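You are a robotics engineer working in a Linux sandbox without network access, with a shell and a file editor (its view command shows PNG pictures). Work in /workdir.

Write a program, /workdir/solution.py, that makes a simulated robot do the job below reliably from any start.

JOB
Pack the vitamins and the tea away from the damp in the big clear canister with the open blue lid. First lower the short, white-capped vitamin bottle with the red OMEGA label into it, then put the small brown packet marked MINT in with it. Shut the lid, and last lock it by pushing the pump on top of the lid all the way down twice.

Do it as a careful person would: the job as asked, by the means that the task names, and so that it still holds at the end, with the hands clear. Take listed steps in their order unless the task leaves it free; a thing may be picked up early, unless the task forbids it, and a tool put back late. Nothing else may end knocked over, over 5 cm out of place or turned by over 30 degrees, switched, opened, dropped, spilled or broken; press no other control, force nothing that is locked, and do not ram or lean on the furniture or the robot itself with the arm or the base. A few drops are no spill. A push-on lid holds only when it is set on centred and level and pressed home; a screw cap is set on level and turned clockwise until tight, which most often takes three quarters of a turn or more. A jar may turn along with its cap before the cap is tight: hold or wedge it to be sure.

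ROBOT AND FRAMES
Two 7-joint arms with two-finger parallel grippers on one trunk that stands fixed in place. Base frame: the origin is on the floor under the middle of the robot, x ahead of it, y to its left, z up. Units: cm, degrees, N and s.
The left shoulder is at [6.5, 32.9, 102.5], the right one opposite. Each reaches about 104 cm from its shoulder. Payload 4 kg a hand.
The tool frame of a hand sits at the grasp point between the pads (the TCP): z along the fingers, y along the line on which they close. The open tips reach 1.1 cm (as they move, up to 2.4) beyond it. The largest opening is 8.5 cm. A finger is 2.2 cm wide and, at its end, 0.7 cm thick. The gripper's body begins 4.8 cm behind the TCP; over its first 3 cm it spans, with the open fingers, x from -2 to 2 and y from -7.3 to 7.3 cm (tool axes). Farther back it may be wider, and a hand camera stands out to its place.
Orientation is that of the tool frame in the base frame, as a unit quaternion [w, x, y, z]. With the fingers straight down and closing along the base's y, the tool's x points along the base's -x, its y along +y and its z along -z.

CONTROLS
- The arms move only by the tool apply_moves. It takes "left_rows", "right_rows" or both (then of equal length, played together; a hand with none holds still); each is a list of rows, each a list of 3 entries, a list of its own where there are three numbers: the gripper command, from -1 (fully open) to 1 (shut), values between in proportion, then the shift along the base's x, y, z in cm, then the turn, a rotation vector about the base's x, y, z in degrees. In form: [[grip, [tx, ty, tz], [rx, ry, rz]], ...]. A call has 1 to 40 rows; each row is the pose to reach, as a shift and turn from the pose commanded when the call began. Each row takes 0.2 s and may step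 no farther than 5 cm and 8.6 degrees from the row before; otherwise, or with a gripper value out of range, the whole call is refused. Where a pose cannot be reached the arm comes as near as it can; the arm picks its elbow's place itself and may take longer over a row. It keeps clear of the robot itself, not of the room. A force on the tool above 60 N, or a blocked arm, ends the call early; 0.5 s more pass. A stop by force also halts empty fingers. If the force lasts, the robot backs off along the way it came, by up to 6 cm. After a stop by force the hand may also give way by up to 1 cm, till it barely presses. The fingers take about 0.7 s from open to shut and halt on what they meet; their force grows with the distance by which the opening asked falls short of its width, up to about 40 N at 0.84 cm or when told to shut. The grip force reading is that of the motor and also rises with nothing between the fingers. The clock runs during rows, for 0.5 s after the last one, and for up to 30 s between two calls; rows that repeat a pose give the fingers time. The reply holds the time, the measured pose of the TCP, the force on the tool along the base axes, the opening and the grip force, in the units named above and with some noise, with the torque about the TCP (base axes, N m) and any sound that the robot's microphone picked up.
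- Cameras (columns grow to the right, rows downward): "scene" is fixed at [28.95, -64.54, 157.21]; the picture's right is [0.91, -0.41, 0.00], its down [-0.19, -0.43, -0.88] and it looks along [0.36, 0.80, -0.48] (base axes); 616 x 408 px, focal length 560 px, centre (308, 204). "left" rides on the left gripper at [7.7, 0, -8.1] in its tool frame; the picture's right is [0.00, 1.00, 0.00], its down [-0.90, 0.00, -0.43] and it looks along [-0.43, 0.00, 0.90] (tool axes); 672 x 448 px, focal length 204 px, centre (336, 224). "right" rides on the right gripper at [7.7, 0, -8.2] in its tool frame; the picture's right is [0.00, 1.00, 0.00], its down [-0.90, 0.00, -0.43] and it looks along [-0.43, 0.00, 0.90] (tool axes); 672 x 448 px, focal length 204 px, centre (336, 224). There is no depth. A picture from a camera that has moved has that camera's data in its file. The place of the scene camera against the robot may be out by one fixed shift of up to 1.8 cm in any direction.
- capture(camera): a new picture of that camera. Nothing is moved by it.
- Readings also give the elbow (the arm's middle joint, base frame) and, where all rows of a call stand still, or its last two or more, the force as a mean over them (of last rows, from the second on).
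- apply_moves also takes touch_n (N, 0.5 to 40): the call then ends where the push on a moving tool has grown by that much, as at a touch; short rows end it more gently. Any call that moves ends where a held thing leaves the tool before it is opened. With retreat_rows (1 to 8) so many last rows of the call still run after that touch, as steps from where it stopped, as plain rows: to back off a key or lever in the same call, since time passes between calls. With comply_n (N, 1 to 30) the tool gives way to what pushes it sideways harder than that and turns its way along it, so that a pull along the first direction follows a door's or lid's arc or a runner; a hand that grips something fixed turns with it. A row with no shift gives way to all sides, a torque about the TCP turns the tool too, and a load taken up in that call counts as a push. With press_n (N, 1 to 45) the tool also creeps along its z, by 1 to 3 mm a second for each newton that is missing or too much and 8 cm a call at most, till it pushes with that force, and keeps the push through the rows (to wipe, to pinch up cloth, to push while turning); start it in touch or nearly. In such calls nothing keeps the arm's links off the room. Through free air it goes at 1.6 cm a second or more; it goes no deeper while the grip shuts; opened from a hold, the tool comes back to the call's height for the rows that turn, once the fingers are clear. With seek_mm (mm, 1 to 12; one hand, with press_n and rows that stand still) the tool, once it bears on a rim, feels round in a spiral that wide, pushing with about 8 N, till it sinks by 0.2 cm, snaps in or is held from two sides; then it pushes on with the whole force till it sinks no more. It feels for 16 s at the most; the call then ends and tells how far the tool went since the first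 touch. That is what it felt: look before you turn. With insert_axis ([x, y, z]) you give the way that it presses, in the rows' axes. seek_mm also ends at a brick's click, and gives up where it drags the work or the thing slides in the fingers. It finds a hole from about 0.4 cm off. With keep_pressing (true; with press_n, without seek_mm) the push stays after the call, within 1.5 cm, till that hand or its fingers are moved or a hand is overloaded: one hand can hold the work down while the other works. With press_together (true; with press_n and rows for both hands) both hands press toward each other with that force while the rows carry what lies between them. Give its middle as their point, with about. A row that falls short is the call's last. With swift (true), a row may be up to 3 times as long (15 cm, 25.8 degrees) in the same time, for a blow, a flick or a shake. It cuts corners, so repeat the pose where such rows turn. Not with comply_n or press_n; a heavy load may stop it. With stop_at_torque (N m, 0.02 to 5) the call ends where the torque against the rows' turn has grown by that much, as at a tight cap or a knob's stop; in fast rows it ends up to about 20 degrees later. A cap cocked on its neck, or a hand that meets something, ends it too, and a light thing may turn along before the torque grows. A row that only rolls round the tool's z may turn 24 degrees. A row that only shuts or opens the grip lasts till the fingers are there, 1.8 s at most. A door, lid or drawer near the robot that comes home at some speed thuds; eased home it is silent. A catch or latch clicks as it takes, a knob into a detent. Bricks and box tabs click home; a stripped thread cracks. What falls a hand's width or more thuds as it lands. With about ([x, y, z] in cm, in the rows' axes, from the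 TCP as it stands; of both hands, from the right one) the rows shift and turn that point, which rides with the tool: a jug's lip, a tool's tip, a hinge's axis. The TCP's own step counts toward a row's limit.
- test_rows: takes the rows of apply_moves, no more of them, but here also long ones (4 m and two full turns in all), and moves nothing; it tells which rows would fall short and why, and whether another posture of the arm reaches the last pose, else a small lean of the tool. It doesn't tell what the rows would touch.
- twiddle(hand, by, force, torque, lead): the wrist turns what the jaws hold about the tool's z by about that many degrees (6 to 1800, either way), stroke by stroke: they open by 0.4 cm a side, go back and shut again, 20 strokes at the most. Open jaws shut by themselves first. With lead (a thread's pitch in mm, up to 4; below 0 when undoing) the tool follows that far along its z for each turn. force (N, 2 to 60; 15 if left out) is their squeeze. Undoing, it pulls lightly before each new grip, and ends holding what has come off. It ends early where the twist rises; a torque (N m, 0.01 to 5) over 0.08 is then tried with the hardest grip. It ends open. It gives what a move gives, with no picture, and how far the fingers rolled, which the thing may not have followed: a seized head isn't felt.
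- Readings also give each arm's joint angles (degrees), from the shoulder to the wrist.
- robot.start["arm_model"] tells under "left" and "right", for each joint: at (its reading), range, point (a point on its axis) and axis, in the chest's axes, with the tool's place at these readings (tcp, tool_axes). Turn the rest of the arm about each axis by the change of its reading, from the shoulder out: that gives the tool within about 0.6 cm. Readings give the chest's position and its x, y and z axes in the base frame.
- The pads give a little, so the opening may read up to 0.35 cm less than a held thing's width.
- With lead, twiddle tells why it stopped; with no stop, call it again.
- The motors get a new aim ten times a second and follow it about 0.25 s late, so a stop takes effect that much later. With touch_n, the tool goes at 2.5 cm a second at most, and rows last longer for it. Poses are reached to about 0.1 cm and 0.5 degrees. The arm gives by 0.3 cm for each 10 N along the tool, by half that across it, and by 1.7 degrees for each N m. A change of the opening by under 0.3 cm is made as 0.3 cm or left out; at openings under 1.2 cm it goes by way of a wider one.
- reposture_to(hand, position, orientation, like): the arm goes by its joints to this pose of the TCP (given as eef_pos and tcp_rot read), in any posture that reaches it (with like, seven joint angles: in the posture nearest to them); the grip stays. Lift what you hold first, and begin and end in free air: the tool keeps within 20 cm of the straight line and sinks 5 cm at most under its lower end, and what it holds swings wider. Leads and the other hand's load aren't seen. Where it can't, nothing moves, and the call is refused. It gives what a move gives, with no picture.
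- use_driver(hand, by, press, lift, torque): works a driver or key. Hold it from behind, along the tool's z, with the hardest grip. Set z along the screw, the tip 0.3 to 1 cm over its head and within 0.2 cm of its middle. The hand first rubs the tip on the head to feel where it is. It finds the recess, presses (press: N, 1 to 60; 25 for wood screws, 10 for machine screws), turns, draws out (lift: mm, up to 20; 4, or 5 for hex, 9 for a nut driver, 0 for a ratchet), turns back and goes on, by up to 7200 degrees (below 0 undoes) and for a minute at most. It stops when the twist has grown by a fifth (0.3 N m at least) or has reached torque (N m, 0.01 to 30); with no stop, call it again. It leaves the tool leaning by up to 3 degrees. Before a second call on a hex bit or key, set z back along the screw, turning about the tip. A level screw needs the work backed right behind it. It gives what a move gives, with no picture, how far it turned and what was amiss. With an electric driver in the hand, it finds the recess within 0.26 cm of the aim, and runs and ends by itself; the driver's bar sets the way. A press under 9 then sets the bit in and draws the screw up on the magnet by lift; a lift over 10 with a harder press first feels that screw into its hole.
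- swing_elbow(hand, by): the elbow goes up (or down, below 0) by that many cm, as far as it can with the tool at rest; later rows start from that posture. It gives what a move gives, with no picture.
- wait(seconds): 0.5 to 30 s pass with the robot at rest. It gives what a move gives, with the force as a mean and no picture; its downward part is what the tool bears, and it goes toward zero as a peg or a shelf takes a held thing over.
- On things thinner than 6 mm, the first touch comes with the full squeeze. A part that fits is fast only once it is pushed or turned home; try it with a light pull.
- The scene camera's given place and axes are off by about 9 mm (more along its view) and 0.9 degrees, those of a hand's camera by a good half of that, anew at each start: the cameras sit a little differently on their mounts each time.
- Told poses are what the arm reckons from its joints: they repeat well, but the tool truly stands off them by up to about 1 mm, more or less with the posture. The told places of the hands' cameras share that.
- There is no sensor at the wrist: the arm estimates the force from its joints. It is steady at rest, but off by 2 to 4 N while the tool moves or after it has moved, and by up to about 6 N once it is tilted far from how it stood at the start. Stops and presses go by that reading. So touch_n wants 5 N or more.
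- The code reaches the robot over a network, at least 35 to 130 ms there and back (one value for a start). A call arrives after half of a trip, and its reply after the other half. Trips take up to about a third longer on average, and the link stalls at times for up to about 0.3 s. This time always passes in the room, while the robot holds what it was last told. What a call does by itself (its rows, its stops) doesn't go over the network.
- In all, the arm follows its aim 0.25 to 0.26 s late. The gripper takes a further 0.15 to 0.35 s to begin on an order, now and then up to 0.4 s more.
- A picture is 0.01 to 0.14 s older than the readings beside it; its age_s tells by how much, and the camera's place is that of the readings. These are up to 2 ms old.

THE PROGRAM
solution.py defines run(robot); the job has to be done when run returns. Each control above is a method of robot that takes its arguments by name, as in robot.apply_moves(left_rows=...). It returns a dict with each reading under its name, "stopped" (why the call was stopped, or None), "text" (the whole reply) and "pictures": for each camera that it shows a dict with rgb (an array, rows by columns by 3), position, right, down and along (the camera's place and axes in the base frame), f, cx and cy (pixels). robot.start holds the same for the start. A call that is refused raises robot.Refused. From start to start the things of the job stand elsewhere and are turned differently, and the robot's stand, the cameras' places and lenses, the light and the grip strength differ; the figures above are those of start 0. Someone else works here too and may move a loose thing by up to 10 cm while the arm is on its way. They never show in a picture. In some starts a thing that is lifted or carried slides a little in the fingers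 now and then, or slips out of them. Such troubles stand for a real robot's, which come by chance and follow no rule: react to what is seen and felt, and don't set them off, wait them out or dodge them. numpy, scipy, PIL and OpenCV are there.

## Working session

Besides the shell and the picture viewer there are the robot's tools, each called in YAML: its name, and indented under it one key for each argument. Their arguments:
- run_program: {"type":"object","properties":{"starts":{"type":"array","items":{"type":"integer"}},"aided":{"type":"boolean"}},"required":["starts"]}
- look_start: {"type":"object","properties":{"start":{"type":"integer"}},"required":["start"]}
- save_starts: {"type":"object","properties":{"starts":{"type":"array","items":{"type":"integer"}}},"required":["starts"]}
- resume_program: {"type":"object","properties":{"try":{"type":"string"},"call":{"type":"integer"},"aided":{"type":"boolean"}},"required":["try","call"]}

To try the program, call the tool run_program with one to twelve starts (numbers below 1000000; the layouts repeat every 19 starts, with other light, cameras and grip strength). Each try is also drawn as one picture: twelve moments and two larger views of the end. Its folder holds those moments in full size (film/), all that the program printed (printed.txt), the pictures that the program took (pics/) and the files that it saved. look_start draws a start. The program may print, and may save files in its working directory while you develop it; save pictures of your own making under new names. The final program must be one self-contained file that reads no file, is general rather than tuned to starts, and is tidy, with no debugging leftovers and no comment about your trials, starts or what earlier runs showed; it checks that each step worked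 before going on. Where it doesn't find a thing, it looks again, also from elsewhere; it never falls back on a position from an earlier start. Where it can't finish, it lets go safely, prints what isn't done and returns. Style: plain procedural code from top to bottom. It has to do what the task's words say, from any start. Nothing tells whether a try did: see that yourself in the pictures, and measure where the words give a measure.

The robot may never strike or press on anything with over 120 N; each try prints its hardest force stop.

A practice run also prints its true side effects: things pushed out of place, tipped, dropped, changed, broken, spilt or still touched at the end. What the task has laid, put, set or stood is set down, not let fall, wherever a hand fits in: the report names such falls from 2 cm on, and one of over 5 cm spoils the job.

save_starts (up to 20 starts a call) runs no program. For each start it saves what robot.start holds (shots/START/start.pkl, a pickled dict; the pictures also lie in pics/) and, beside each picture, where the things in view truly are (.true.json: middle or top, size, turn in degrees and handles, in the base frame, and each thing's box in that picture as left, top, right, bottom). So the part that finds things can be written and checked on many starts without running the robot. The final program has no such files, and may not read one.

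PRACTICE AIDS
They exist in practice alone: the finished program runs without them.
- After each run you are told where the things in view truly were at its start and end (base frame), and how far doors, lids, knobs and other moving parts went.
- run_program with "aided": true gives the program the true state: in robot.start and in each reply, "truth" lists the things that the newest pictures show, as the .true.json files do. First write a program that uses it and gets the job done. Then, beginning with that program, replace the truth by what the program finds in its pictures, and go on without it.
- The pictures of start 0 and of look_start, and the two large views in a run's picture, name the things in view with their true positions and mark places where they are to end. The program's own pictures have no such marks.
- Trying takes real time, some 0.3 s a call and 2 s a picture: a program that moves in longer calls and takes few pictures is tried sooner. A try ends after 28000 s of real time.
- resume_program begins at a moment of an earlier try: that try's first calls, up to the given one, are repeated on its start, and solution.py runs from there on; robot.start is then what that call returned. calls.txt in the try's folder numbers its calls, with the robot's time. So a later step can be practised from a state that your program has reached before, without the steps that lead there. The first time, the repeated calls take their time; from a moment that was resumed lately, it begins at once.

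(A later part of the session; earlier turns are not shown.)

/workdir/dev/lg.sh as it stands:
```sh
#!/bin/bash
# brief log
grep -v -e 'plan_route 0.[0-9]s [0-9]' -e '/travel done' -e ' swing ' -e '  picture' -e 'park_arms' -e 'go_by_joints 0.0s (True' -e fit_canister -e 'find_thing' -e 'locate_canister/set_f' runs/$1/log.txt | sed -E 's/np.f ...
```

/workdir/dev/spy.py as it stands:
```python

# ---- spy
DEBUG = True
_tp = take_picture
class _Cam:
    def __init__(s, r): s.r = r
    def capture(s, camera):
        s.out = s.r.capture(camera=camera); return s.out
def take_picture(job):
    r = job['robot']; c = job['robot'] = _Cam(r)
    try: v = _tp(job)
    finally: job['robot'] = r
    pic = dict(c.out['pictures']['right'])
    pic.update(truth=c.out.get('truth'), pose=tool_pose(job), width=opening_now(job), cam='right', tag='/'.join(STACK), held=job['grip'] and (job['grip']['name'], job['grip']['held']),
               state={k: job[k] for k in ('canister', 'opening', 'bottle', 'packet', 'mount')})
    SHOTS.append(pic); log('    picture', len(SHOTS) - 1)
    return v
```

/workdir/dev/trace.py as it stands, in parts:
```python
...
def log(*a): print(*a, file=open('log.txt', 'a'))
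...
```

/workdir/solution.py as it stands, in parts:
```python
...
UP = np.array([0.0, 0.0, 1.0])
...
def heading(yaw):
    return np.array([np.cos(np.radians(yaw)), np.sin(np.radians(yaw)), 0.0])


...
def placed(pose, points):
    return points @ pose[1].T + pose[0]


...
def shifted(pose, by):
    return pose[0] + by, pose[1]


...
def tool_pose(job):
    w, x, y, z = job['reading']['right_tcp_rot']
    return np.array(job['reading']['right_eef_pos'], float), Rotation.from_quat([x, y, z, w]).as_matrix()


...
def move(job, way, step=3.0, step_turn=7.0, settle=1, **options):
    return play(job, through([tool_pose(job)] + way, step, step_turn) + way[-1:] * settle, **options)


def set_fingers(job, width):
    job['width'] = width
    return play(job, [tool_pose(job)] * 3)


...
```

```bash
cd /workdir; ls runs | tail -12; for r in runs/017_*; do echo == $r; grep -c . $r/log.txt; grep -i -e 'LOAD' -e thud -e click -e 'False' -e ' lost ' -e ' short ' $r/log.txt | cut -c1-220 | sed -E 's/ q \[[^]]*\]//; s/ +/ /g'; done
```

```text
015_start93
015_start94
015_start99
016_start99
017_start105
017_start106
017_start107
017_start108
017_start109
017_start110
017_start111
017_start112
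== runs/017_start105
127
 LOAD MOVED [-1.75 0. 4.16] [-2.17 0. 4.8 ] [ 0. 0. -0.]
 still_there 0.0s ('packet', False, ([59.52, -14.88, 94.35], 3, 0.97))
== runs/017_start106
125
 still_there 0.0s ('packet', False, ([59.55, -10.26, 94.14], -89, 0.91))
== runs/017_start107
125
 LOAD MOVED [-1.75 -0. 4.16] [-2.26 -0. 4.85] [-0. -0. 0.]
 still_there 0.0s ('packet', False, ([54.71, -10.55, 94.36], -92, 0.9))
== runs/017_start108
125
 still_there 0.0s ('packet', False, ([64.48, -5.5, 94.3], 89, 0.9))
== runs/017_start109
125
 still_there 0.0s ('packet', False, ([60.11, -10.68, 94.25], -79, 0.9))
== runs/017_start110
125
 still_there 0.0s ('packet', False, ([54.53, -10.78, 94.23], 91, 0.97))
== runs/017_start111
127
 still_there 0.0s ('packet', False, ([54.24, -10.76, 94.62], 90, 0.99))
== runs/017_start112
125
```

View /workdir/runs/017_start107/film.png

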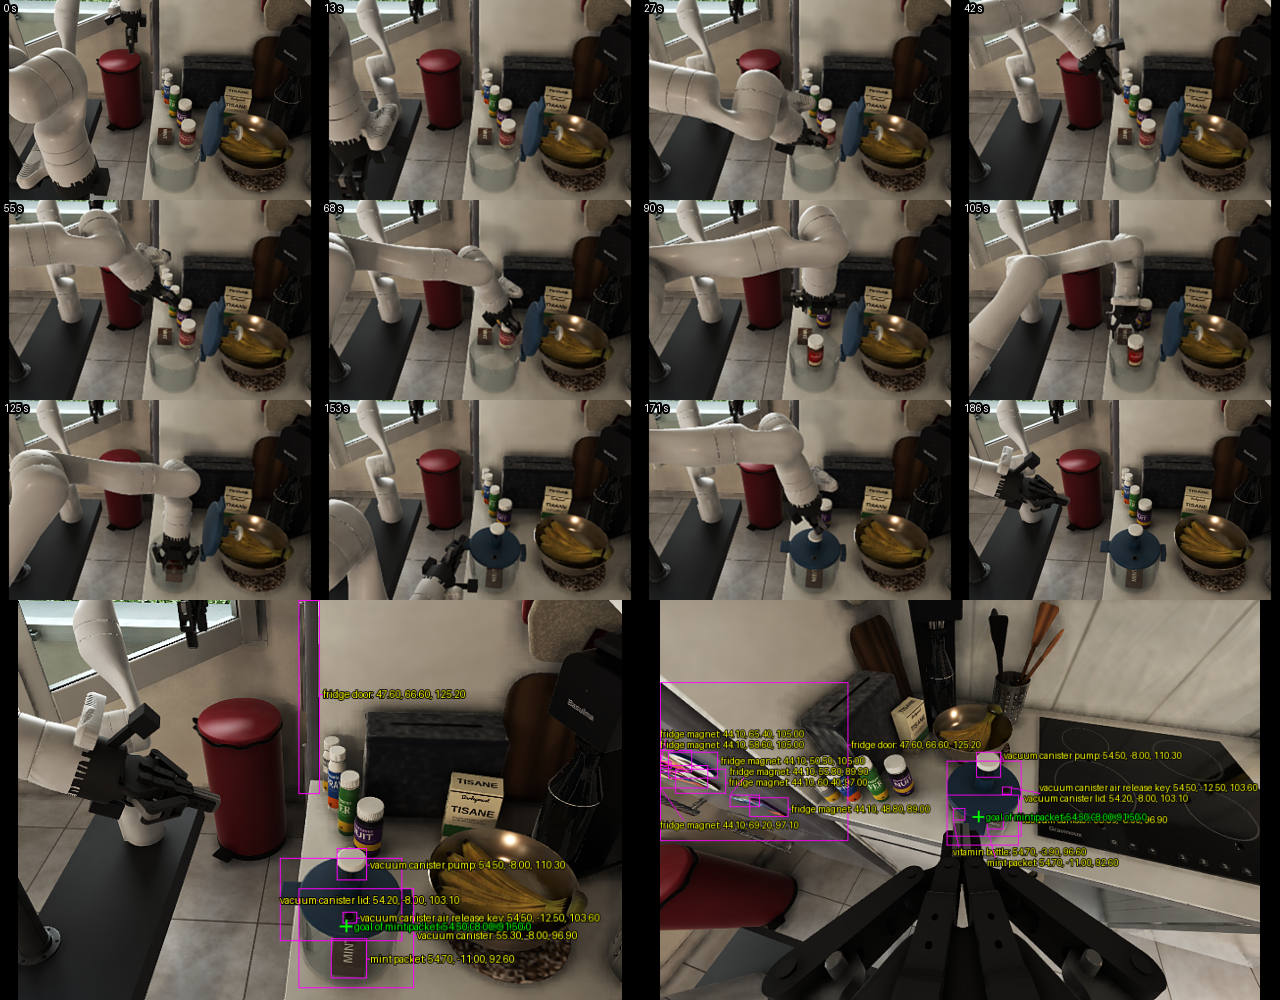

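```bash
cd /workdir; cat dev/t14.py | head -30; cd dev; python3 t14.py '017_*' 2>&1 | tail -12; cd ..; dev/lg.sh 013_start67 200 | sed -n 1,200p | grep -n -B8 -A6 -i ' lost ' | head -50
```

```text
from off import *
import re
for f in sorted(glob.glob(sys.argv[1]+'/log.txt')):
    run=f.split('/')[-2]; T=true_poses(run); out=[]
    for l in open(f):
        if l.startswith('    survey '):
            L=eval(l.split('s ',1)[1].replace('np.float64','').replace('array',''))
            out.append([None if x is None else round(float(np.linalg.norm(np.array(x[0])-T[k][0])),1) for x,k in zip(L,('canister','bottle','packet'))])
    print(run[9:],out[:3],end='; ')
5- survey 9.6s [([59.46, -12.83, 90.97], 0, 1.0), ([71.54, 10.02, 96.21], -9, 1.0), ([54.96, 2.48, 92.15], 95, 1.0), (99.6), array([ 0.47, -0.2 , 0.56, -0.48, 0.08, 0.56])]
6- choose_grip 0.2s ('bottle', 'y50 t25', 25, 'room 1.32')
7- still_there 0.0s ('bottle', True, ([71.48, 10.09, 96.19], -34, 1.0))
8- 61.1 pick_up done 5 [ 69.65 7.81 106.53] y50 t25 err 0.09 F [-1.3, 1.1, 0.8] w 6.05 0.1 
9- 64.4 pick_up done 14 [ 71.38 9.97 100.72] y50 t25 err 0.02 F [-1.0, 1.2, 1.3] w 6.05 0.0 
10- 66.0 pick_up/set_fingers done 3 [ 71.37 9.97 100.8 ] y50 t25 err 0.08 F [-0.4, 0.4, 3.6] w 4.69 22.3 
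11- 67.3 pick_up done 4 [ 71.34 9.96 102.19] y50 t25 err 0.11 F [-0.9, 0.3, 0.0] w 4.69 22.0 
12- pick_up 0.3s True
13: 68.8 lower_in/travel lost 24 [ 71.24 5.93 105.36] y50 t25 err 20.71 F [0.2, 1.0, 0.6] w 3.43 0.1 5 (right hand): the held thing left the tool; the commanded pose is now the measured one 
14- lower_in 0.1s False
15- bottle [71.53 8.84 96.19] 0.73 0.66 [0.78 0.88 0.85 0.81 0.88 0.81 0.74]
16- packet [54.96 2.48 92.13] 0.73 0.76 [1. 0.91 0.76 0.99 0.97 1. 0.7 ]
17- bottle [71.53 8.86 96.17] 0.67 0.62 [0.78 0.86 0.83 0.8 0.89 0.79 0.74 0.88 1. 1. 0.73 0.8 0.86]
18- packet [54.96 2.49 92.12] 0.74 0.78 [1. 0.91 0.76 0.99 0.97 0.97 0.7 0.89 0.63 0.57 0.78 0.98 0.97]
19- survey 7.2s [([59.47, -12.85, 90.93], 0, 1.0), ([71.53, 8.86, 96.17], -3, 1.0), ([54.96, 2.49, 92.12], 95, 1.0), (99.5), array([ 0.47, -0.2 , 0.56, -0.48, 0.08, 0.56])]
```

```bash
cd /workdir; dev/lg.sh 017_start105 170 | tail -62
```

```text
 survey 8.4s [([59.46, -12.94, 90.97], 0, 1.0), ([71.54, 9.92, 96.16], -6, 1.0), ([54.98, 2.38, 92.15], 95, 1.0), (100.0), array([-0.32, -0.11, -0.88, -0.29, -0.29, -0.06
 choose_grip 0.1s ('bottle', 'y30 t25', 25, 'room 1.73')
 still_there 0.0s ('bottle', True, ([71.51, 9.97, 96.14], -13, 1.0))
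 73.1 pick_up done 5 [ 69.08 8.48 106.51] y30 t25 err 0.10 F [1.5, -0.2, -1.0] w 6.0 0.0 
 76.5 pick_up done 14 [ 71.28 9.88 100.63] y30 t25 err 0.09 F [2.1, -0.5, 0.2] w 6.04 0.1 
 78.2 pick_up/set_fingers done 3 [ 71.3 9.93 100.65] y30 t25 err 0.06 F [1.1, -1.7, -0.4] w 4.72 40.4 
 79.6 pick_up done 4 [ 71.29 9.9 102.13] y30 t25 err 0.04 F [0.3, -1.1, -1.4] w 4.72 40.6 
 pick_up 0.2s True
 LOAD MOVED [-1.75 0. 4.16] [-2.17 0. 4.8 ] [ 0. 0. -0.]
 canister_still_there 0.0s True
 86.6 lower_in done 2 [ 59.48 -9.11 114.41] y90 t25 err 0.08 F [1.1, -1.1, -0.8] w 4.56 40.8 
 92.8 lower_in done 28 [ 59.45 -9.1 101.29] y90 t25 err 0.10 F [0.8, -2.1, 1.8] w 4.56 40.8 
 94.5 lower_in/set_fingers done 3 [ 59.43 -9.13 101.3 ] y90 t25 err 0.04 F [1.9, -1.8, 1.2] w 5.36 0.1 
 98.5 lower_in done 17 [ 59.51 -9.1 114.45] y90 t25 err 0.06 F [0.0, -0.4, -1.2] w 5.36 0.1 
 lower_in 0.3s True
 still_there 0.0s ('bottle', True, ([59.25, -8.68, 96.03], 56, 1.0))
 choose_grip 1.0s ('packet', 'y5 t20', (0, 20, -1, 0), 'room 1.44')
 still_there 0.0s ('packet', True, ([54.99, 2.43, 92.2], 95, 1.0))
 108.3 pick_up done 5 [51.45 2.13 99.65] y5 t20 err 0.06 F [1.6, -0.8, -0.7] w 7.24 0.0 
 111.7 pick_up done 14 [53.59 2.27 93.54] y5 t20 err 0.04 F [1.0, -0.8, -0.7] w 7.24 0.1 
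 113.6 pick_up/set_fingers done 3 [53.59 2.28 93.59] y5 t20 err 0.05 F [0.7, -0.9, 0.6] w 5.84 40.8 
 115.0 pick_up done 4 [53.57 2.29 95.1 ] y5 t20 err 0.02 F [0.9, -0.8, -1.0] w 5.84 41.2 
 pick_up 1.2s True
 canister_still_there 0.0s True
 122.6 lower_in done 2 [ 59.59 -13.86 107.37] y-87 t6 err 0.09 F [0.3, 0.5, 0.1] w 5.84 40.6 
 128.0 lower_in done 24 [ 59.48 -13.85 95.99] y-87 t6 err 0.06 F [0.4, -2.1, 0.5] w 5.84 40.8 
 129.7 lower_in/set_fingers done 3 [ 59.47 -13.85 95.97] y-87 t6 err 0.02 F [0.4, -2.2, 0.3] w 6.52 0.0 
 133.3 lower_in done 15 [ 59.55 -13.91 107.45] y-87 t6 err 0.08 F [-1.4, -1.2, 0.0] w 6.52 0.1 
 lower_in 0.3s True
 still_there 0.0s ('packet', False, ([59.52, -14.88, 94.35], 3, 0.97))
 area_inside 0.0s 20.85893128235604
 canister_still_there 0.0s True
 142.5 shut_lid/swing_lid done 17 [ 70.16 -14.43 120.4 ] y157 t90 err 0.06 F [0.3, -0.6, -0.6] w 3.04 0.1 
 157.6 shut_lid/swing_lid done 69 [ 49.61 -14.43 102.48] y-20 t90 err 0.02 F [-0.8, -2.8, 0.8] w 3.04 0.0 
 160.1 shut_lid/swing_lid done 9 [ 46.81 -22. 102.5 ] y-20 t90 err 0.08 F [0.3, -1.2, -0.7] w 3.04 0.0 
 swing_lid 0.2s True
 canister_still_there 0.0s True
 169.5 pump/press_pump done 17 [ 59.64 -12.79 110.82] y35 t18 err 0.96 F [-0.6, -0.3, 12.5] w 0.0 30.6 
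 170.5 pump/press_pump done 2 [ 59.63 -12.79 110.81] y35 t19 err 0.49 F [-1.6, -1.0, 18.6] w 0.0 30.8 
 172.6 pump/press_pump done 7 [ 59.56 -12.82 114.9 ] y35 t17 err 1.47 F [0.1, -0.9, 0.0] w 0.0 29.7 
 174.0 pump/press_pump done 4 [ 59.68 -12.89 115.41] y35 t18 err 0.10 F [0.7, -1.8, 0.1] w 0.0 29.4 
 press_pump 0.0s True
 177.9 pump/press_pump done 16 [ 59.66 -12.85 110.83] y36 t18 err 0.97 F [0.7, -2.9, 11.2] w 0.0 30.8 
 178.9 pump/press_pump done 2 [ 59.64 -12.86 110.82] y35 t19 err 0.49 F [-0.3, -3.3, 18.2] w 0.0 30.7 
 181.0 pump/press_pump done 7 [ 59.62 -12.75 114.9 ] y35 t18 err 1.47 F [0.7, -1.6, 0.8] w 0.0 30.2 
 182.4 pump/press_pump done 4 [ 59.63 -12.85 115.4 ] y35 t17 err 0.05 F [0.5, -0.1, 0.3] w 0.0 29.7 
 press_pump 0.0s True
```

```bash
cd /workdir; cat > dev/fault.py <<'EOF'

# ---- injected faults (practice only)
FAULT = '@@'
_fired = set()
def _rng(job):
    return np.random.default_rng(int(np.asarray(job['robot'].start['pictures']['scene']['rgb'], np.int64).sum()) + len(_fired))
def _once(key):
    if key in FAULT.split() and key not in _fired:
        _fired.add(key); return True
def _wrong(job, name, lo=3, hi=9):
    r = _rng(job); d = heading(r.uniform(0, 360)) * r.uniform(lo, hi)
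    job[name] = shifted(job[name], d); log('  FAULT belief', name, d)
_li = lower_in
def lower_in(job):
    name = job['grip']['name']
    if _once('tip_' + name):
        r = _rng(job); p = tool_pose(job); axis = heading(r.uniform(0, 360))
        R = Rotation.from_rotvec(axis * np.radians(24)).as_matrix()
        mid = placed(p, job['grip']['held'][0])
        goal = (mid + R @ (p[0] - mid) + (1.0 if name == 'bottle' else 3.0) * UP, R @ p[1])
        move(job, [goal], step=1.0)
        log('  FAULT tip', name, axis)
        job['grip'] = None; set_fingers(job, 8.0); job['robot'].wait(seconds=1)
        if tool_pose(job)[0][2] < 110: pass
        return False
    if _once('can_' + name): _wrong(job, 'canister', 2, 6)
    return _li(job)
_pu = pick_up
def pick_up(job, name):
    if _once('move_' + name): _wrong(job, name)
    return _pu(job, name)
_sl = swing_lid
def swing_lid(job):
    if _once('can_lid'): _wrong(job, 'canister', 2, 6)
    return _sl(job)
_op = over_pump
def over_pump(job):
    if _once('can_pump'): _wrong(job, 'canister', 2, 6)
    return _op(job)
EOF
cat > build.sh <<'EOF'
#!/bin/bash
cd /workdir
case $1 in
 dev) cat src/[a-f]_*.py dev/spy.py dev/trace.py > solution.py;;
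 fault) (cat src/[a-f]_*.py dev/spy.py dev/trace.py; sed "s/@@/$2/" dev/fault.py) > solution.py;;
 final) cat src/[a-f]_*.py > solution.py;;
esac
python3 -m py_compile solution.py && wc -l solution.py
EOF
cp -r src src_bak2; ./build.sh fault "tip_bottle"
```

```text
1331 solution.py
```

run_program:
  starts: [0,3,6,10]
  aided: true

```text
start 0: the program ran to its end; ended at 240 s after 112 calls; force stops 0; side effects: none; picture: runs/018_start0/film.png
truly, at the start (base frame, cm): vitamin bottle middle [76.8, 20.9, 96.2], turned 94.0 degrees; vacuum canister top [64.5, -3.0, 91.5], turned -90.0 degrees; mint packet middle [65.3, 10.1, 92.2], turned -19.0 degrees; vacuum canister lid middle [74.5, -3.0, 111.5], turned to 100.0 degrees (shut 0.0, open 100.0); vacuum canister pump middle [81.6, -3.0, 110.0], slid to -0.0 (shut 0.0, open 2.5); vitamin bottle middle [60.2, 35.5, 97.5], turned -40.0 degrees; throat spray bottle middle [61.5, 30.0, 98.2], turned -40.0 degrees; fridge magnet middle [54.1, 55.5, 105.0], turned -90.0 degrees; fridge magnet middle [54.1, 58.0, 120.6], turned -90.0 degrees; vitamin bottle middle [64.0, 23.5, 97.7], turned -40.0 degrees; hob power key middle [65.1, -34.8, 91.6], slid to -0.0 (shut 0.0, open 0.2); fridge magnet middle [54.1, 63.6, 105.0], turned -90.0 degrees; hob minus key middle [65.1, -38.8, 91.6], slid to -0.0 (shut 0.0, open 0.2); fridge magnet middle [54.1, 53.8, 89.0], turned -90.0 degrees; hob plus key middle [65.1, -42.8, 91.6], slid to -0.0 (shut 0.0, open 0.2); fridge magnet middle [54.1, 64.9, 121.2], turned -90.0 degrees
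truly, at the end (base frame, cm): vitamin bottle middle [64.5, 1.0, 96.6], turned 151.0 degrees; vacuum canister top [64.5, -3.0, 91.5], turned -90.0 degrees; mint packet middle [64.5, -4.6, 92.6], turned -91.0 degrees; vacuum canister lid middle [64.2, -3.0, 103.1], turned to -0.0 degrees (shut 0.0, open 100.0); vacuum canister pump middle [64.5, -3.0, 110.3], slid to -0.0 (shut 0.0, open 2.5); vacuum canister air release key middle [64.5, -7.5, 103.6], slid to -0.0 (shut 0.0, open 0.2); fridge magnet middle [54.1, 58.0, 120.6], turned -90.0 degrees; fridge magnet middle [54.1, 61.1, 115.4], turned -90.0 degrees; fridge magnet middle [54.1, 55.5, 105.0], turned -90.0 degrees; fridge magnet middle [54.1, 64.9, 121.2], turned -90.0 degrees; fridge magnet middle [54.1, 63.6, 105.0], turned -90.0 degrees; fridge magnet middle [54.1, 68.3, 113.8], turned -90.0 degrees; fridge magnet middle [54.1, 70.1, 121.1], turned -90.0 degrees; vacuum canister middle [65.3, -3.0, 96.9], turned -90.0 degrees; fridge magnet middle [54.1, 70.4, 105.0], turned -90.0 degrees; fridge magnet middle [54.1, 65.4, 97.0], turned -90.0 degrees
truly, parts that move: vacuum canister lid turns from 0 (shut) to 100 (open) degrees: 100 at the start, -0 to 100 on the way, -0 at the end; vacuum canister pump slides from 0 (shut) to 25 (open) mm: -0 at the start, -0 to 25 on the way, -0 at the end; hob power key slides from 0 (shut) to 2 (open) mm: -0 at the start, -0 to -0 on the way, -0 at the end; hob minus key slides from 0 (shut) to 2 (open) mm: -0 at the start, -0 to -0 on the way, -0 at the end; hob plus key slides from 0 (shut) to 2 (open) mm: -0 at the start, -0 to -0 on the way, -0 at the end; hob one zone key slides from 0 (shut) to 2 (open) mm: -0 at the start, -0 to -0 on the way, -0 at the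 end; soda maker seal slides from 0 (shut) to 12 (open) mm: 0 at the start, 0 to 0 on the way, 0 at the end; corner unit drawer slides from 0 (shut) to 450 (open) mm: 0 at the start, 0 to 0 on the way, 0 at the end
Done: both things are packed, the lid is shut and the pump went down twice.

start 3: the program ran to its end; ended at 477 s after 261 calls; force stops 0; side effects: none; picture: runs/018_start3/film.png
truly, at the start (base frame, cm): vitamin bottle middle [73.8, 17.2, 96.2], turned -40.0 degrees; vacuum canister top [59.5, -3.0, 91.5], turned -90.0 degrees; mint packet middle [61.1, 10.0, 92.2], turned -103.0 degrees; vacuum canister lid middle [69.5, -3.0, 111.5], turned to 100.0 degrees (shut 0.0, open 100.0); vacuum canister pump middle [76.6, -3.0, 110.0], slid to -0.0 (shut 0.0, open 2.5); vitamin bottle middle [55.2, 35.5, 97.5], turned -40.0 degrees; throat spray bottle middle [56.5, 30.0, 98.2], turned -40.0 degrees; fridge magnet middle [49.1, 55.5, 105.0], turned -90.0 degrees; vitamin bottle middle [59.0, 23.5, 97.7], turned -40.0 degrees; fridge magnet middle [49.1, 61.1, 115.4], turned -90.0 degrees; hob power key middle [60.1, -34.8, 91.6], slid to -0.0 (shut 0.0, open 0.2); hob minus key middle [60.1, -38.8, 91.6], slid to -0.0 (shut 0.0, open 0.2); hob plus key middle [60.1, -42.8, 91.6], slid to -0.0 (shut 0.0, open 0.2); fridge magnet middle [49.1, 63.6, 105.0], turned -90.0 degrees; fridge magnet middle [49.1, 53.8, 89.0], turned -90.0 degrees; vitamin bottle middle [62.8, 18.5, 96.5], turned -40.0 degrees
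truly, at the end (base frame, cm): vitamin bottle middle [73.7, 19.8, 93.6], turned -12.0 degrees; vacuum canister top [59.5, -3.0, 91.5], turned -90.0 degrees; mint packet middle [61.1, 10.0, 92.2], turned -103.0 degrees; vacuum canister lid middle [69.5, -3.0, 111.5], turned to 100.0 degrees (shut 0.0, open 100.0); vacuum canister pump middle [76.6, -3.0, 110.0], slid to -0.0 (shut 0.0, open 2.5); fridge magnet middle [49.1, 58.0, 120.6], turned -90.0 degrees; fridge magnet middle [49.1, 61.1, 115.4], turned -90.0 degrees; fridge magnet middle [49.1, 55.5, 105.0], turned -90.0 degrees; fridge magnet middle [49.1, 64.9, 121.2], turned -90.0 degrees; fridge magnet middle [49.1, 63.6, 105.0], turned -90.0 degrees; fridge magnet middle [49.1, 68.3, 113.8], turned -90.0 degrees; fridge magnet middle [49.1, 70.1, 121.1], turned -90.0 degrees; vacuum canister middle [60.3, -3.0, 96.9], turned -90.0 degrees; fridge magnet middle [49.1, 70.4, 105.0], turned -90.0 degrees; fridge magnet middle [49.1, 65.4, 97.0], turned -90.0 degrees; fridge magnet middle [49.1, 74.9, 113.1], turned -90.0 degrees
truly, parts that move: vacuum canister lid turns from 0 (shut) to 100 (open) degrees: 100 at the start, 100 to 100 on the way, 100 at the end; vacuum canister pump slides from 0 (shut) to 25 (open) mm: -0 at the start, -0 to -0 on the way, -0 at the end; hob power key slides from 0 (shut) to 2 (open) mm: -0 at the start, -0 to -0 on the way, -0 at the end; hob minus key slides from 0 (shut) to 2 (open) mm: -0 at the start, -0 to -0 on the way, -0 at the end; hob plus key slides from 0 (shut) to 2 (open) mm: -0 at the start, -0 to -0 on the way, -0 at the end; fridge door turns from 0 (shut) to 112 (open) degrees: 0 at the start, 0 to 0 on the way, 0 at the end; soda maker seal slides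 from 0 (shut) to 12 (open) mm: 0 at the start, 0 to 0 on the way, 0 at the end; corner unit drawer slides from 0 (shut) to 450 (open) mm: 0 at the start, 0 to 0 on the way, 0 at the end
Stopped because the bottle could not be brought into the canister. Not done: put the bottle in, put the packet in, shut the lid, push the pump down twice.

start 6: the program ran to its end; ended at 244 s after 117 calls; force stops 0; side effects: none; picture: runs/018_start6/film.png
truly, at the start (base frame, cm): vitamin bottle middle [71.5, 17.0, 96.2], turned -29.0 degrees; vacuum canister top [59.5, -8.0, 91.5], turned -90.0 degrees; mint packet middle [56.0, 6.0, 92.2], turned -90.0 degrees; vacuum canister lid middle [69.5, -8.0, 111.5], turned to 100.0 degrees (shut 0.0, open 100.0); vacuum canister pump middle [76.6, -8.0, 110.0], slid to -0.0 (shut 0.0, open 2.5); fridge magnet middle [49.1, 50.5, 105.0], turned -90.0 degrees; vitamin bottle middle [55.2, 30.5, 97.5], turned -40.0 degrees; fridge magnet middle [49.1, 53.0, 120.6], turned -90.0 degrees; fridge magnet middle [49.1, 56.1, 115.4], turned -90.0 degrees; throat spray bottle middle [56.5, 25.0, 98.2], turned -40.0 degrees; fridge magnet middle [49.1, 58.6, 105.0], turned -90.0 degrees; fridge magnet middle [49.1, 59.9, 121.2], turned -90.0 degrees; vitamin bottle middle [59.0, 18.5, 97.7], turned -40.0 degrees; fridge magnet middle [49.1, 48.8, 89.0], turned -90.0 degrees; hob power key middle [60.1, -39.8, 91.6], slid to -0.0 (shut 0.0, open 0.2); fridge magnet middle [49.1, 63.3, 113.8], turned -90.0 degrees
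truly, at the end (base frame, cm): vitamin bottle middle [59.5, -4.0, 96.6], turned 17.0 degrees; vacuum canister top [59.5, -8.0, 91.5], turned -90.0 degrees; mint packet middle [59.6, -9.2, 92.6], turned 177.0 degrees; vacuum canister lid middle [59.2, -8.0, 103.1], turned to -0.0 degrees (shut 0.0, open 100.0); vacuum canister pump middle [59.5, -8.0, 110.3], slid to -0.0 (shut 0.0, open 2.5); fridge magnet middle [49.1, 56.1, 115.4], turned -90.0 degrees; fridge magnet middle [49.1, 53.0, 120.6], turned -90.0 degrees; vacuum canister air release key middle [59.5, -12.5, 103.6], slid to -0.0 (shut 0.0, open 0.2); fridge magnet middle [49.1, 59.9, 121.2], turned -90.0 degrees; fridge magnet middle [49.1, 50.5, 105.0], turned -90.0 degrees; fridge magnet middle [49.1, 63.3, 113.8], turned -90.0 degrees; fridge magnet middle [49.1, 58.6, 105.0], turned -90.0 degrees; fridge magnet middle [49.1, 65.1, 121.1], turned -90.0 degrees; fridge magnet middle [49.1, 65.4, 105.0], turned -90.0 degrees; fridge magnet middle [49.1, 69.9, 113.1], turned -90.0 degrees; fridge magnet middle [49.1, 70.9, 120.3], turned -90.0 degrees
truly, parts that move: vacuum canister lid turns from 0 (shut) to 100 (open) degrees: 100 at the start, -0 to 100 on the way, -0 at the end; vacuum canister pump slides from 0 (shut) to 25 (open) mm: -0 at the start, -0 to 25 on the way, -0 at the end; hob power key slides from 0 (shut) to 2 (open) mm: -0 at the start, -0 to -0 on the way, -0 at the end; hob minus key slides from 0 (shut) to 2 (open) mm: -0 at the start, -0 to -0 on the way, -0 at the end; hob plus key slides from 0 (shut) to 2 (open) mm: -0 at the start, -0 to -0 on the way, -0 at the end; soda maker seal slides from 0 (shut) to 12 (open) mm: 0 at the start, 0 to 0 on the way, 0 at the end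; corner unit drawer slides from 0 (shut) to 450 (open) mm: 0 at the start, 0 to 0 on the way, 0 at the end; vacuum canister air release key slides from 0 (shut) to 2 (open) mm: -0 at the start, -0 to -0 on the way, -0 at the end
Done: both things are packed, the lid is shut and the pump went down twice.

start 10: the program ran to its end; ended at 321 s after 153 calls; force stops 0; side effects: none; picture: runs/018_start10/film.png
truly, at the start (base frame, cm): vitamin bottle middle [71.6, 9.9, 96.2], turned 91.0 degrees; vacuum canister top [59.5, -13.0, 91.5], turned -90.0 degrees; mint packet middle [55.0, 2.4, 92.2], turned 95.0 degrees; vacuum canister lid middle [69.5, -13.0, 111.5], turned to 100.0 degrees (shut 0.0, open 100.0); vacuum canister pump middle [76.6, -13.0, 110.0], slid to -0.0 (shut 0.0, open 2.5); fridge magnet middle [49.1, 45.5, 105.0], turned -90.0 degrees; fridge magnet middle [49.1, 51.1, 115.4], turned -90.0 degrees; fridge magnet middle [49.1, 53.6, 105.0], turned -90.0 degrees; vitamin bottle middle [55.2, 25.5, 97.5], turned -40.0 degrees; fridge magnet middle [49.1, 58.3, 113.8], turned -90.0 degrees; throat spray bottle middle [56.5, 20.0, 98.2], turned -40.0 degrees; fridge magnet middle [49.1, 43.8, 89.0], turned -90.0 degrees; fridge magnet middle [49.1, 55.4, 97.0], turned -90.0 degrees; fridge magnet middle [49.1, 60.4, 105.0], turned -90.0 degrees; fridge magnet middle [49.1, 50.8, 89.9], turned -90.0 degrees; hob power key middle [60.1, -44.8, 91.6], slid to -0.0 (shut 0.0, open 0.2)
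truly, at the end (base frame, cm): vitamin bottle middle [59.4, -9.1, 96.6], turned 149.0 degrees; vacuum canister top [59.5, -13.0, 91.5], turned -90.0 degrees; mint packet middle [59.5, -15.4, 92.6], turned 180.0 degrees; vacuum canister lid middle [59.2, -13.0, 103.1], turned to -0.0 degrees (shut 0.0, open 100.0); vacuum canister pump middle [59.5, -13.0, 110.3], slid to -0.0 (shut 0.0, open 2.5); fridge magnet middle [49.1, 51.1, 115.4], turned -90.0 degrees; fridge magnet middle [49.1, 58.3, 113.8], turned -90.0 degrees; vacuum canister air release key middle [59.5, -17.5, 103.6], slid to -0.0 (shut 0.0, open 0.2); fridge magnet middle [49.1, 53.6, 105.0], turned -90.0 degrees; fridge magnet middle [49.1, 45.5, 105.0], turned -90.0 degrees; fridge magnet middle [49.1, 60.4, 105.0], turned -90.0 degrees; fridge magnet middle [49.1, 55.4, 97.0], turned -90.0 degrees; fridge door middle [52.6, 61.6, 125.2], turned to 0.0 degrees (shut 0.0, open 112.0); vacuum canister middle [60.2, -13.0, 96.9], turned -90.0 degrees; fridge magnet middle [49.1, 64.2, 97.1], turned -90.0 degrees; fridge magnet middle [49.1, 50.8, 89.9], turned -90.0 degrees
truly, parts that move: vacuum canister lid turns from 0 (shut) to 100 (open) degrees: 100 at the start, -0 to 100 on the way, -0 at the end; vacuum canister pump slides from 0 (shut) to 25 (open) mm: -0 at the start, -0 to 25 on the way, -0 at the end; hob power key slides from 0 (shut) to 2 (open) mm: -0 at the start, -0 to -0 on the way, -0 at the end; fridge door turns from 0 (shut) to 112 (open) degrees: 0 at the start, 0 to 0 on the way, 0 at the end; hob minus key slides from 0 (shut) to 2 (open) mm: -0 at the start, -0 to -0 on the way, -0 at the end; soda maker seal slides from 0 (shut) to 12 (open) mm: 0 at the start, 0 to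 0 on the way, 0 at the end; corner unit drawer slides from 0 (shut) to 450 (open) mm: 0 at the start, 0 to 0 on the way, 0 at the end; vacuum canister air release key slides from 0 (shut) to 2 (open) mm: -0 at the start, -0 to -0 on the way, -0 at the end
Done: both things are packed, the lid is shut and the pump went down twice.
```

```bash
cd /workdir; dev/lg.sh 018_start3 200 | grep -v '^ *[0-9.]* .*done' | cut -c1-200 | head -30; echo; dev/lg.sh 018_start10 200 | head -50 | cut -c1-170
```

```text
 survey 9.2s [([59.61, -3.0, 91.15], 1, 1.0), ([73.84, 17.25, 96.37], -2, 1.0), ([61.23, 9.99, 92.38], 76, 1.0), (99.9), array([ 0.12, 0.02, -0.08, -0.14, 0.74, -0.33])]
 choose_grip 0.1s ('bottle', 'y20 t35', 35, 'room 0.46')
 still_there 0.0s ('bottle', True, ([73.93, 17.24, 96.36], -10, 1.0))
 pick_up 0.3s True
 68.7 short 5 [ 73.93 17.05 102.43] y19 t32 err 1.73 F [-2.7, 2.5, 0.3] w 4.65 42.8 ['right hand out of reach, approached as far as the arm can: row 2 (row 2: joint 4 at its end (1 is at the shoulder)
 FAULT tip bottle [0.08 1. 0. ]
 plan_route 0.0s None
 survey 8.6s [([59.62, -3.02, 91.13], 1, 1.0), ([73.58, 17.08, 96.39], -6, 1.0), ([61.23, 10.0, 92.36], 77, 1.0), (99.9), array([ 0.12, 0.02, -0.08, -0.14, 0.74, -0.33])]
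 choose_grip 0.1s ('bottle', 'y10 t40', 40, 'room 0.50')
 still_there 0.0s ('bottle', True, ([73.63, 17.05, 96.38], 0, 1.0))
 pick_up 0.3s True
 130.6 lower_in/travel lost 29 [ 69.28 14.41 110.68] y15 t38 err 17.15 F [-1.5, 2.3, 3.6] w 3.45 0.1 8 (right hand): the held thing left the tool; the commanded pose is now the measured one [('bottle'
 lower_in 0.2s False
 survey 12.4s [([59.62, -3.0, 91.13], 1, 1.0), None, ([61.24, 10.01, 92.34], 77, 1.0), (100.0), array([ 0.12, 0.02, -0.08, -0.14, 0.74, -0.33])]
 area_inside 0.0s 0.0
 area_inside 0.0s 0.0
 area_inside 0.0s 0.0
 area_inside 0.0s 0.0
 area_inside 0.0s 0.0
 area_inside 0.0s 0.0
 area_inside 0.0s 0.0
 area_inside 0.0s 0.0
 area_inside 0.0s 0.0
 area_inside 0.0s 0.0
 area_inside 0.0s 0.0
 area_inside 0.0s 0.0
 area_inside 0.0s 0.0
 survey 11.1s [([59.62, -3.0, 91.12], 0, 1.0), None, ([61.23, 10.01, 92.35], 77, 1.0), (99.9), array([ 0.12, 0.02, -0.08, -0.14, 0.74, -0.33])]
 area_inside 0.0s 0.0
 area_inside 0.0s 0.0

 survey 10.3s [([59.41, -12.94, 90.94], 0, 1.0), ([71.46, 9.93, 96.23], -2, 1.0), ([54.93, 2.47, 92.17], 95, 1.0), (99.5), array([ 0.52, -0.57, -0.24, 0.02, -0.22, -0.07]
 choose_grip 0.1s ('bottle', 'y40 t25', 25, 'room 1.67')
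 still_there 0.0s ('bottle', True, ([71.5, 9.96, 96.21], 7, 1.0))
 75.4 pick_up done 5 [ 69.28 8.06 106.6 ] y40 t25 err 0.03 F [-2.2, 3.5, 0.0] w 6.05 0.0 [('bottle', [71.6, 9.9, 96.2], 0), ('packet', [55.0, 2.4, 92.2], 0), ('er lid', 1
 78.9 pick_up done 14 [ 71.38 9.9 100.73] y40 t25 err 0.05 F [-1.9, 1.4, 0.7] w 6.0 0.1 [('bottle', [71.6, 9.9, 96.2], 0), ('packet', [55.0, 2.4, 92.2], 0), ('er lid', 10
 80.7 pick_up/set_fingers done 3 [ 71.37 9.86 100.81] y40 t25 err 0.09 F [-1.3, 0.4, 1.8] w 4.61 44.7 [('bottle', [71.5, 10.0, 96.3], 0), ('packet', [55.0, 2.4, 92.2], 0)
 82.2 pick_up done 4 [ 71.41 9.89 102.16] y40 t25 err 0.16 F [-0.8, 2.4, -2.0] w 4.61 44.6 [('bottle', [71.5, 10.0, 97.6], 0), ('packet', [55.0, 2.4, 92.2], 0), ('er lid'
 pick_up 0.3s True
 83.8 done 5 [ 71.44 8.06 102.83] y28 t44 err 0.11 F [-0.8, 4.1, -2.5] w 4.61 45.2 [('bottle', [71.6, 10.0, 98.7], 24), ('packet', [55.0, 2.4, 92.2], 0), ('er lid', 100.0
 FAULT tip bottle [1. 0.03 0. ]
 85.7 set_fingers done 3 [ 71.45 8.07 102.83] y28 t44 err 0.01 F [-1.1, 3.8, -1.3] w 7.99 0.1 [('bottle', [71.8, 11.4, 96.3], 1), ('packet', [55.0, 2.4, 92.2], 0), ('er l
 89.5 travel done 7 [ 71.43 8.04 107.78] y27 t44 err 0.06 F [0.4, 3.5, -1.2] w 7.99 0.0 [('bottle', [71.8, 11.5, 96.2], 0), ('packet', [55.0, 2.4, 92.2], 0), ('er lid', 1
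 survey 9.4s [([59.41, -12.95, 90.94], 0, 1.0), ([71.72, 11.49, 96.21], -7, 1.0), ([54.93, 2.46, 92.17], 95, 1.0), (99.6), array([ 0.52, -0.57, -0.24, 0.02, -0.22, -0.07]
 choose_grip 0.2s ('bottle', 'y40 t35', 35, 'room 0.74')
 still_there 0.0s ('bottle', True, ([71.72, 11.5, 96.19], -15, 1.0))
 149.2 pick_up done 5 [ 68.61 8.98 106.08] y40 t35 err 0.11 F [-1.0, 3.4, 0.2] w 6.0 0.0 [('bottle', [71.8, 11.5, 96.2], 0), ('packet', [55.0, 2.4, 92.2], 0), ('er lid', 
 152.8 pick_up done 15 [ 71.62 11.34 100.61] y40 t35 err 0.10 F [-0.6, 0.9, 0.6] w 6.0 0.0 [('bottle', [71.8, 11.5, 96.2], 0), ('packet', [55.0, 2.4, 92.2], 0), ('er lid'
 154.7 pick_up/set_fingers done 3 [ 71.61 11.32 100.65] y40 t35 err 0.05 F [-0.9, 0.9, -0.4] w 4.75 44.8 [('bottle', [71.8, 11.5, 96.3], 0), ('packet', [55.0, 2.4, 92.2],
 156.1 pick_up done 4 [ 71.6 11.3 102.13] y40 t35 err 0.03 F [-1.6, 0.3, -0.9] w 4.75 45.3 [('bottle', [71.8, 11.5, 97.7], 0), ('packet', [55.0, 2.4, 92.2], 0), ('er lid'
 pick_up 0.3s True
 canister_still_there 0.0s True
 163.4 lower_in done 2 [ 59.43 -9.23 113.62] y90 t35 err 0.07 F [0.7, 2.2, 0.2] w 4.75 44.8 [('bottle', [59.5, -9.0, 109.2], 1), ('packet', [55.0, 2.4, 92.2], 0), ('er li
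 169.7 lower_in touch 28 [ 59.42 -9.34 101.09] y90 t35 err 0.72 F [0.5, 3.6, 0.7] w 4.73 44.6 28 
 171.3 lower_in/set_fingers done 3 [ 59.42 -9.34 101.09] y90 t35 err 0.00 F [0.5, 4.1, -0.1] w 5.4 0.0 [('bottle', [59.5, -9.1, 96.6], 0), ('packet', [55.0, 2.4, 92.2], 0
 175.2 lower_in done 16 [ 59.44 -9.22 113.64] y90 t35 err 0.07 F [1.7, 3.8, -0.4] w 5.4 0.0 [('bottle', [59.5, -9.1, 96.6], 0), ('packet', [55.0, 2.4, 92.2], 0), ('er lid
 lower_in 0.4s True
 still_there 0.0s ('bottle', True, ([59.33, -9.0, 96.61], 38, 1.0))
 choose_grip 1.3s ('packet', 'y5 t20', (0, 20, 1, 0), 'room 1.49')
 still_there 0.0s ('packet', True, ([54.89, 2.43, 92.15], 95, 1.0))
 185.5 pick_up done 5 [53.23 2.31 99.59] y5 t20 err 0.05 F [-1.6, 1.1, -1.1] w 7.2 0.0 [('bottle', [59.5, -9.1, 96.6], 0), ('packet', [55.0, 2.4, 92.2], 0), ('er lid', 10
 189.1 pick_up done 15 [55.47 2.47 93.45] y4 t20 err 0.05 F [-4.0, -0.4, -0.7] w 7.2 0.1 [('bottle', [59.5, -9.1, 96.6], 0), ('packet', [55.0, 2.4, 92.2], 0), ('er lid', 
 191.0 pick_up/set_fingers done 3 [55.45 2.47 93.49] y5 t20 err 0.04 F [-4.1, -0.4, 0.7] w 5.83 44.7 [('bottle', [59.5, -9.1, 96.6], 0), ('packet', [55.0, 2.4, 92.2], 0),
 192.4 pick_up done 4 [55.54 2.45 94.94] y4 t20 err 0.10 F [-1.4, -1.3, 0.5] w 5.83 44.8 [('bottle', [59.5, -9.1, 96.6], 0), ('packet', [55.1, 2.4, 93.7], 0), ('er lid', 
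 pick_up 1.5s True
 canister_still_there 0.0s True
 200.3 lower_in done 2 [ 59.5 -14.02 107.11] y91 t6 err 0.10 F [-1.6, 2.3, 0.6] w 5.83 44.6 [('bottle', [59.5, -9.1, 96.6], 0), ('packet', [59.5, -15.0, 106.2], 26), ('er
 205.9 lower_in done 25 [ 59.37 -13.92 95.2 ] y92 t6 err 0.07 F [-2.0, 1.6, 2.3] w 5.83 44.7 [('bottle', [59.4, -9.1, 96.7], 0), ('packet', [59.4, -14.9, 94.3], 26), ('er
 207.6 lower_in/set_fingers done 3 [ 59.37 -13.91 95.23] y92 t6 err 0.03 F [-1.8, 2.1, 2.2] w 6.53 0.0 [('bottle', [59.4, -9.1, 96.6], 0), ('packet', [59.4, -15.4, 92.6],
 211.3 lower_in done 15 [ 59.41 -13.94 107.1 ] y91 t6 err 0.03 F [-0.2, 0.5, 0.6] w 6.53 0.0 [('bottle', [59.4, -9.1, 96.6], 0), ('packet', [59.4, -15.4, 92.6], 0), ('er 
 lower_in 0.4s True
 still_there 0.0s ('packet', False, ([59.41, -15.05, 94.26], -178, 0.9))
 area_inside 0.0s 3.047212983888366
 survey 3.7s [([59.39, -12.92, 90.95], 0, 1.0), ([59.31, -8.97, 96.61], 38, 1.0), ([59.32, -15.29, 92.59], -1, 1.0), (99.7), array([ 0.52, -0.57, -0.24, 0.02, -0.22, -0.0
 canister_still_there 0.0s True
 276.5 shut_lid/swing_lid done 18 [ 70.01 -14.47 120.36] y160 t90 err 0.07 F [0.6, 6.1, -0.7] w 2.95 0.0 [('bottle', [59.4, -9.1, 96.6], 0), ('packet', [59.4, -15.4, 92.6
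 291.6 shut_lid/swing_lid done 69 [ 49.51 -14.44 102.43] y-20 t90 err 0.05 F [1.3, 5.0, -1.8] w 2.95 0.2 [('bottle', [59.4, -9.1, 96.6], 0), ('packet', [59.4, -15.4, 92.6
 294.0 shut_lid/swing_lid done 9 [ 46.69 -21.93 102.45] y-20 t90 err 0.08 F [1.6, 5.4, -2.1] w 2.95 0.1 [('bottle', [59.4, -9.1, 96.6], 0), ('packet', [59.4, -15.4, 92.6]
 swing_lid 0.2s True
 canister_still_there 0.0s True
 303.9 pump/press_pump done 18 [ 59.57 -12.81 110.84] y35 t19 err 1.00 F [-3.6, 1.1, 12.3] w 0.0 34.1 [('bottle', [59.4, -9.1, 96.6], 0), ('packet', [59.4, -15.4, 92.6], 
```

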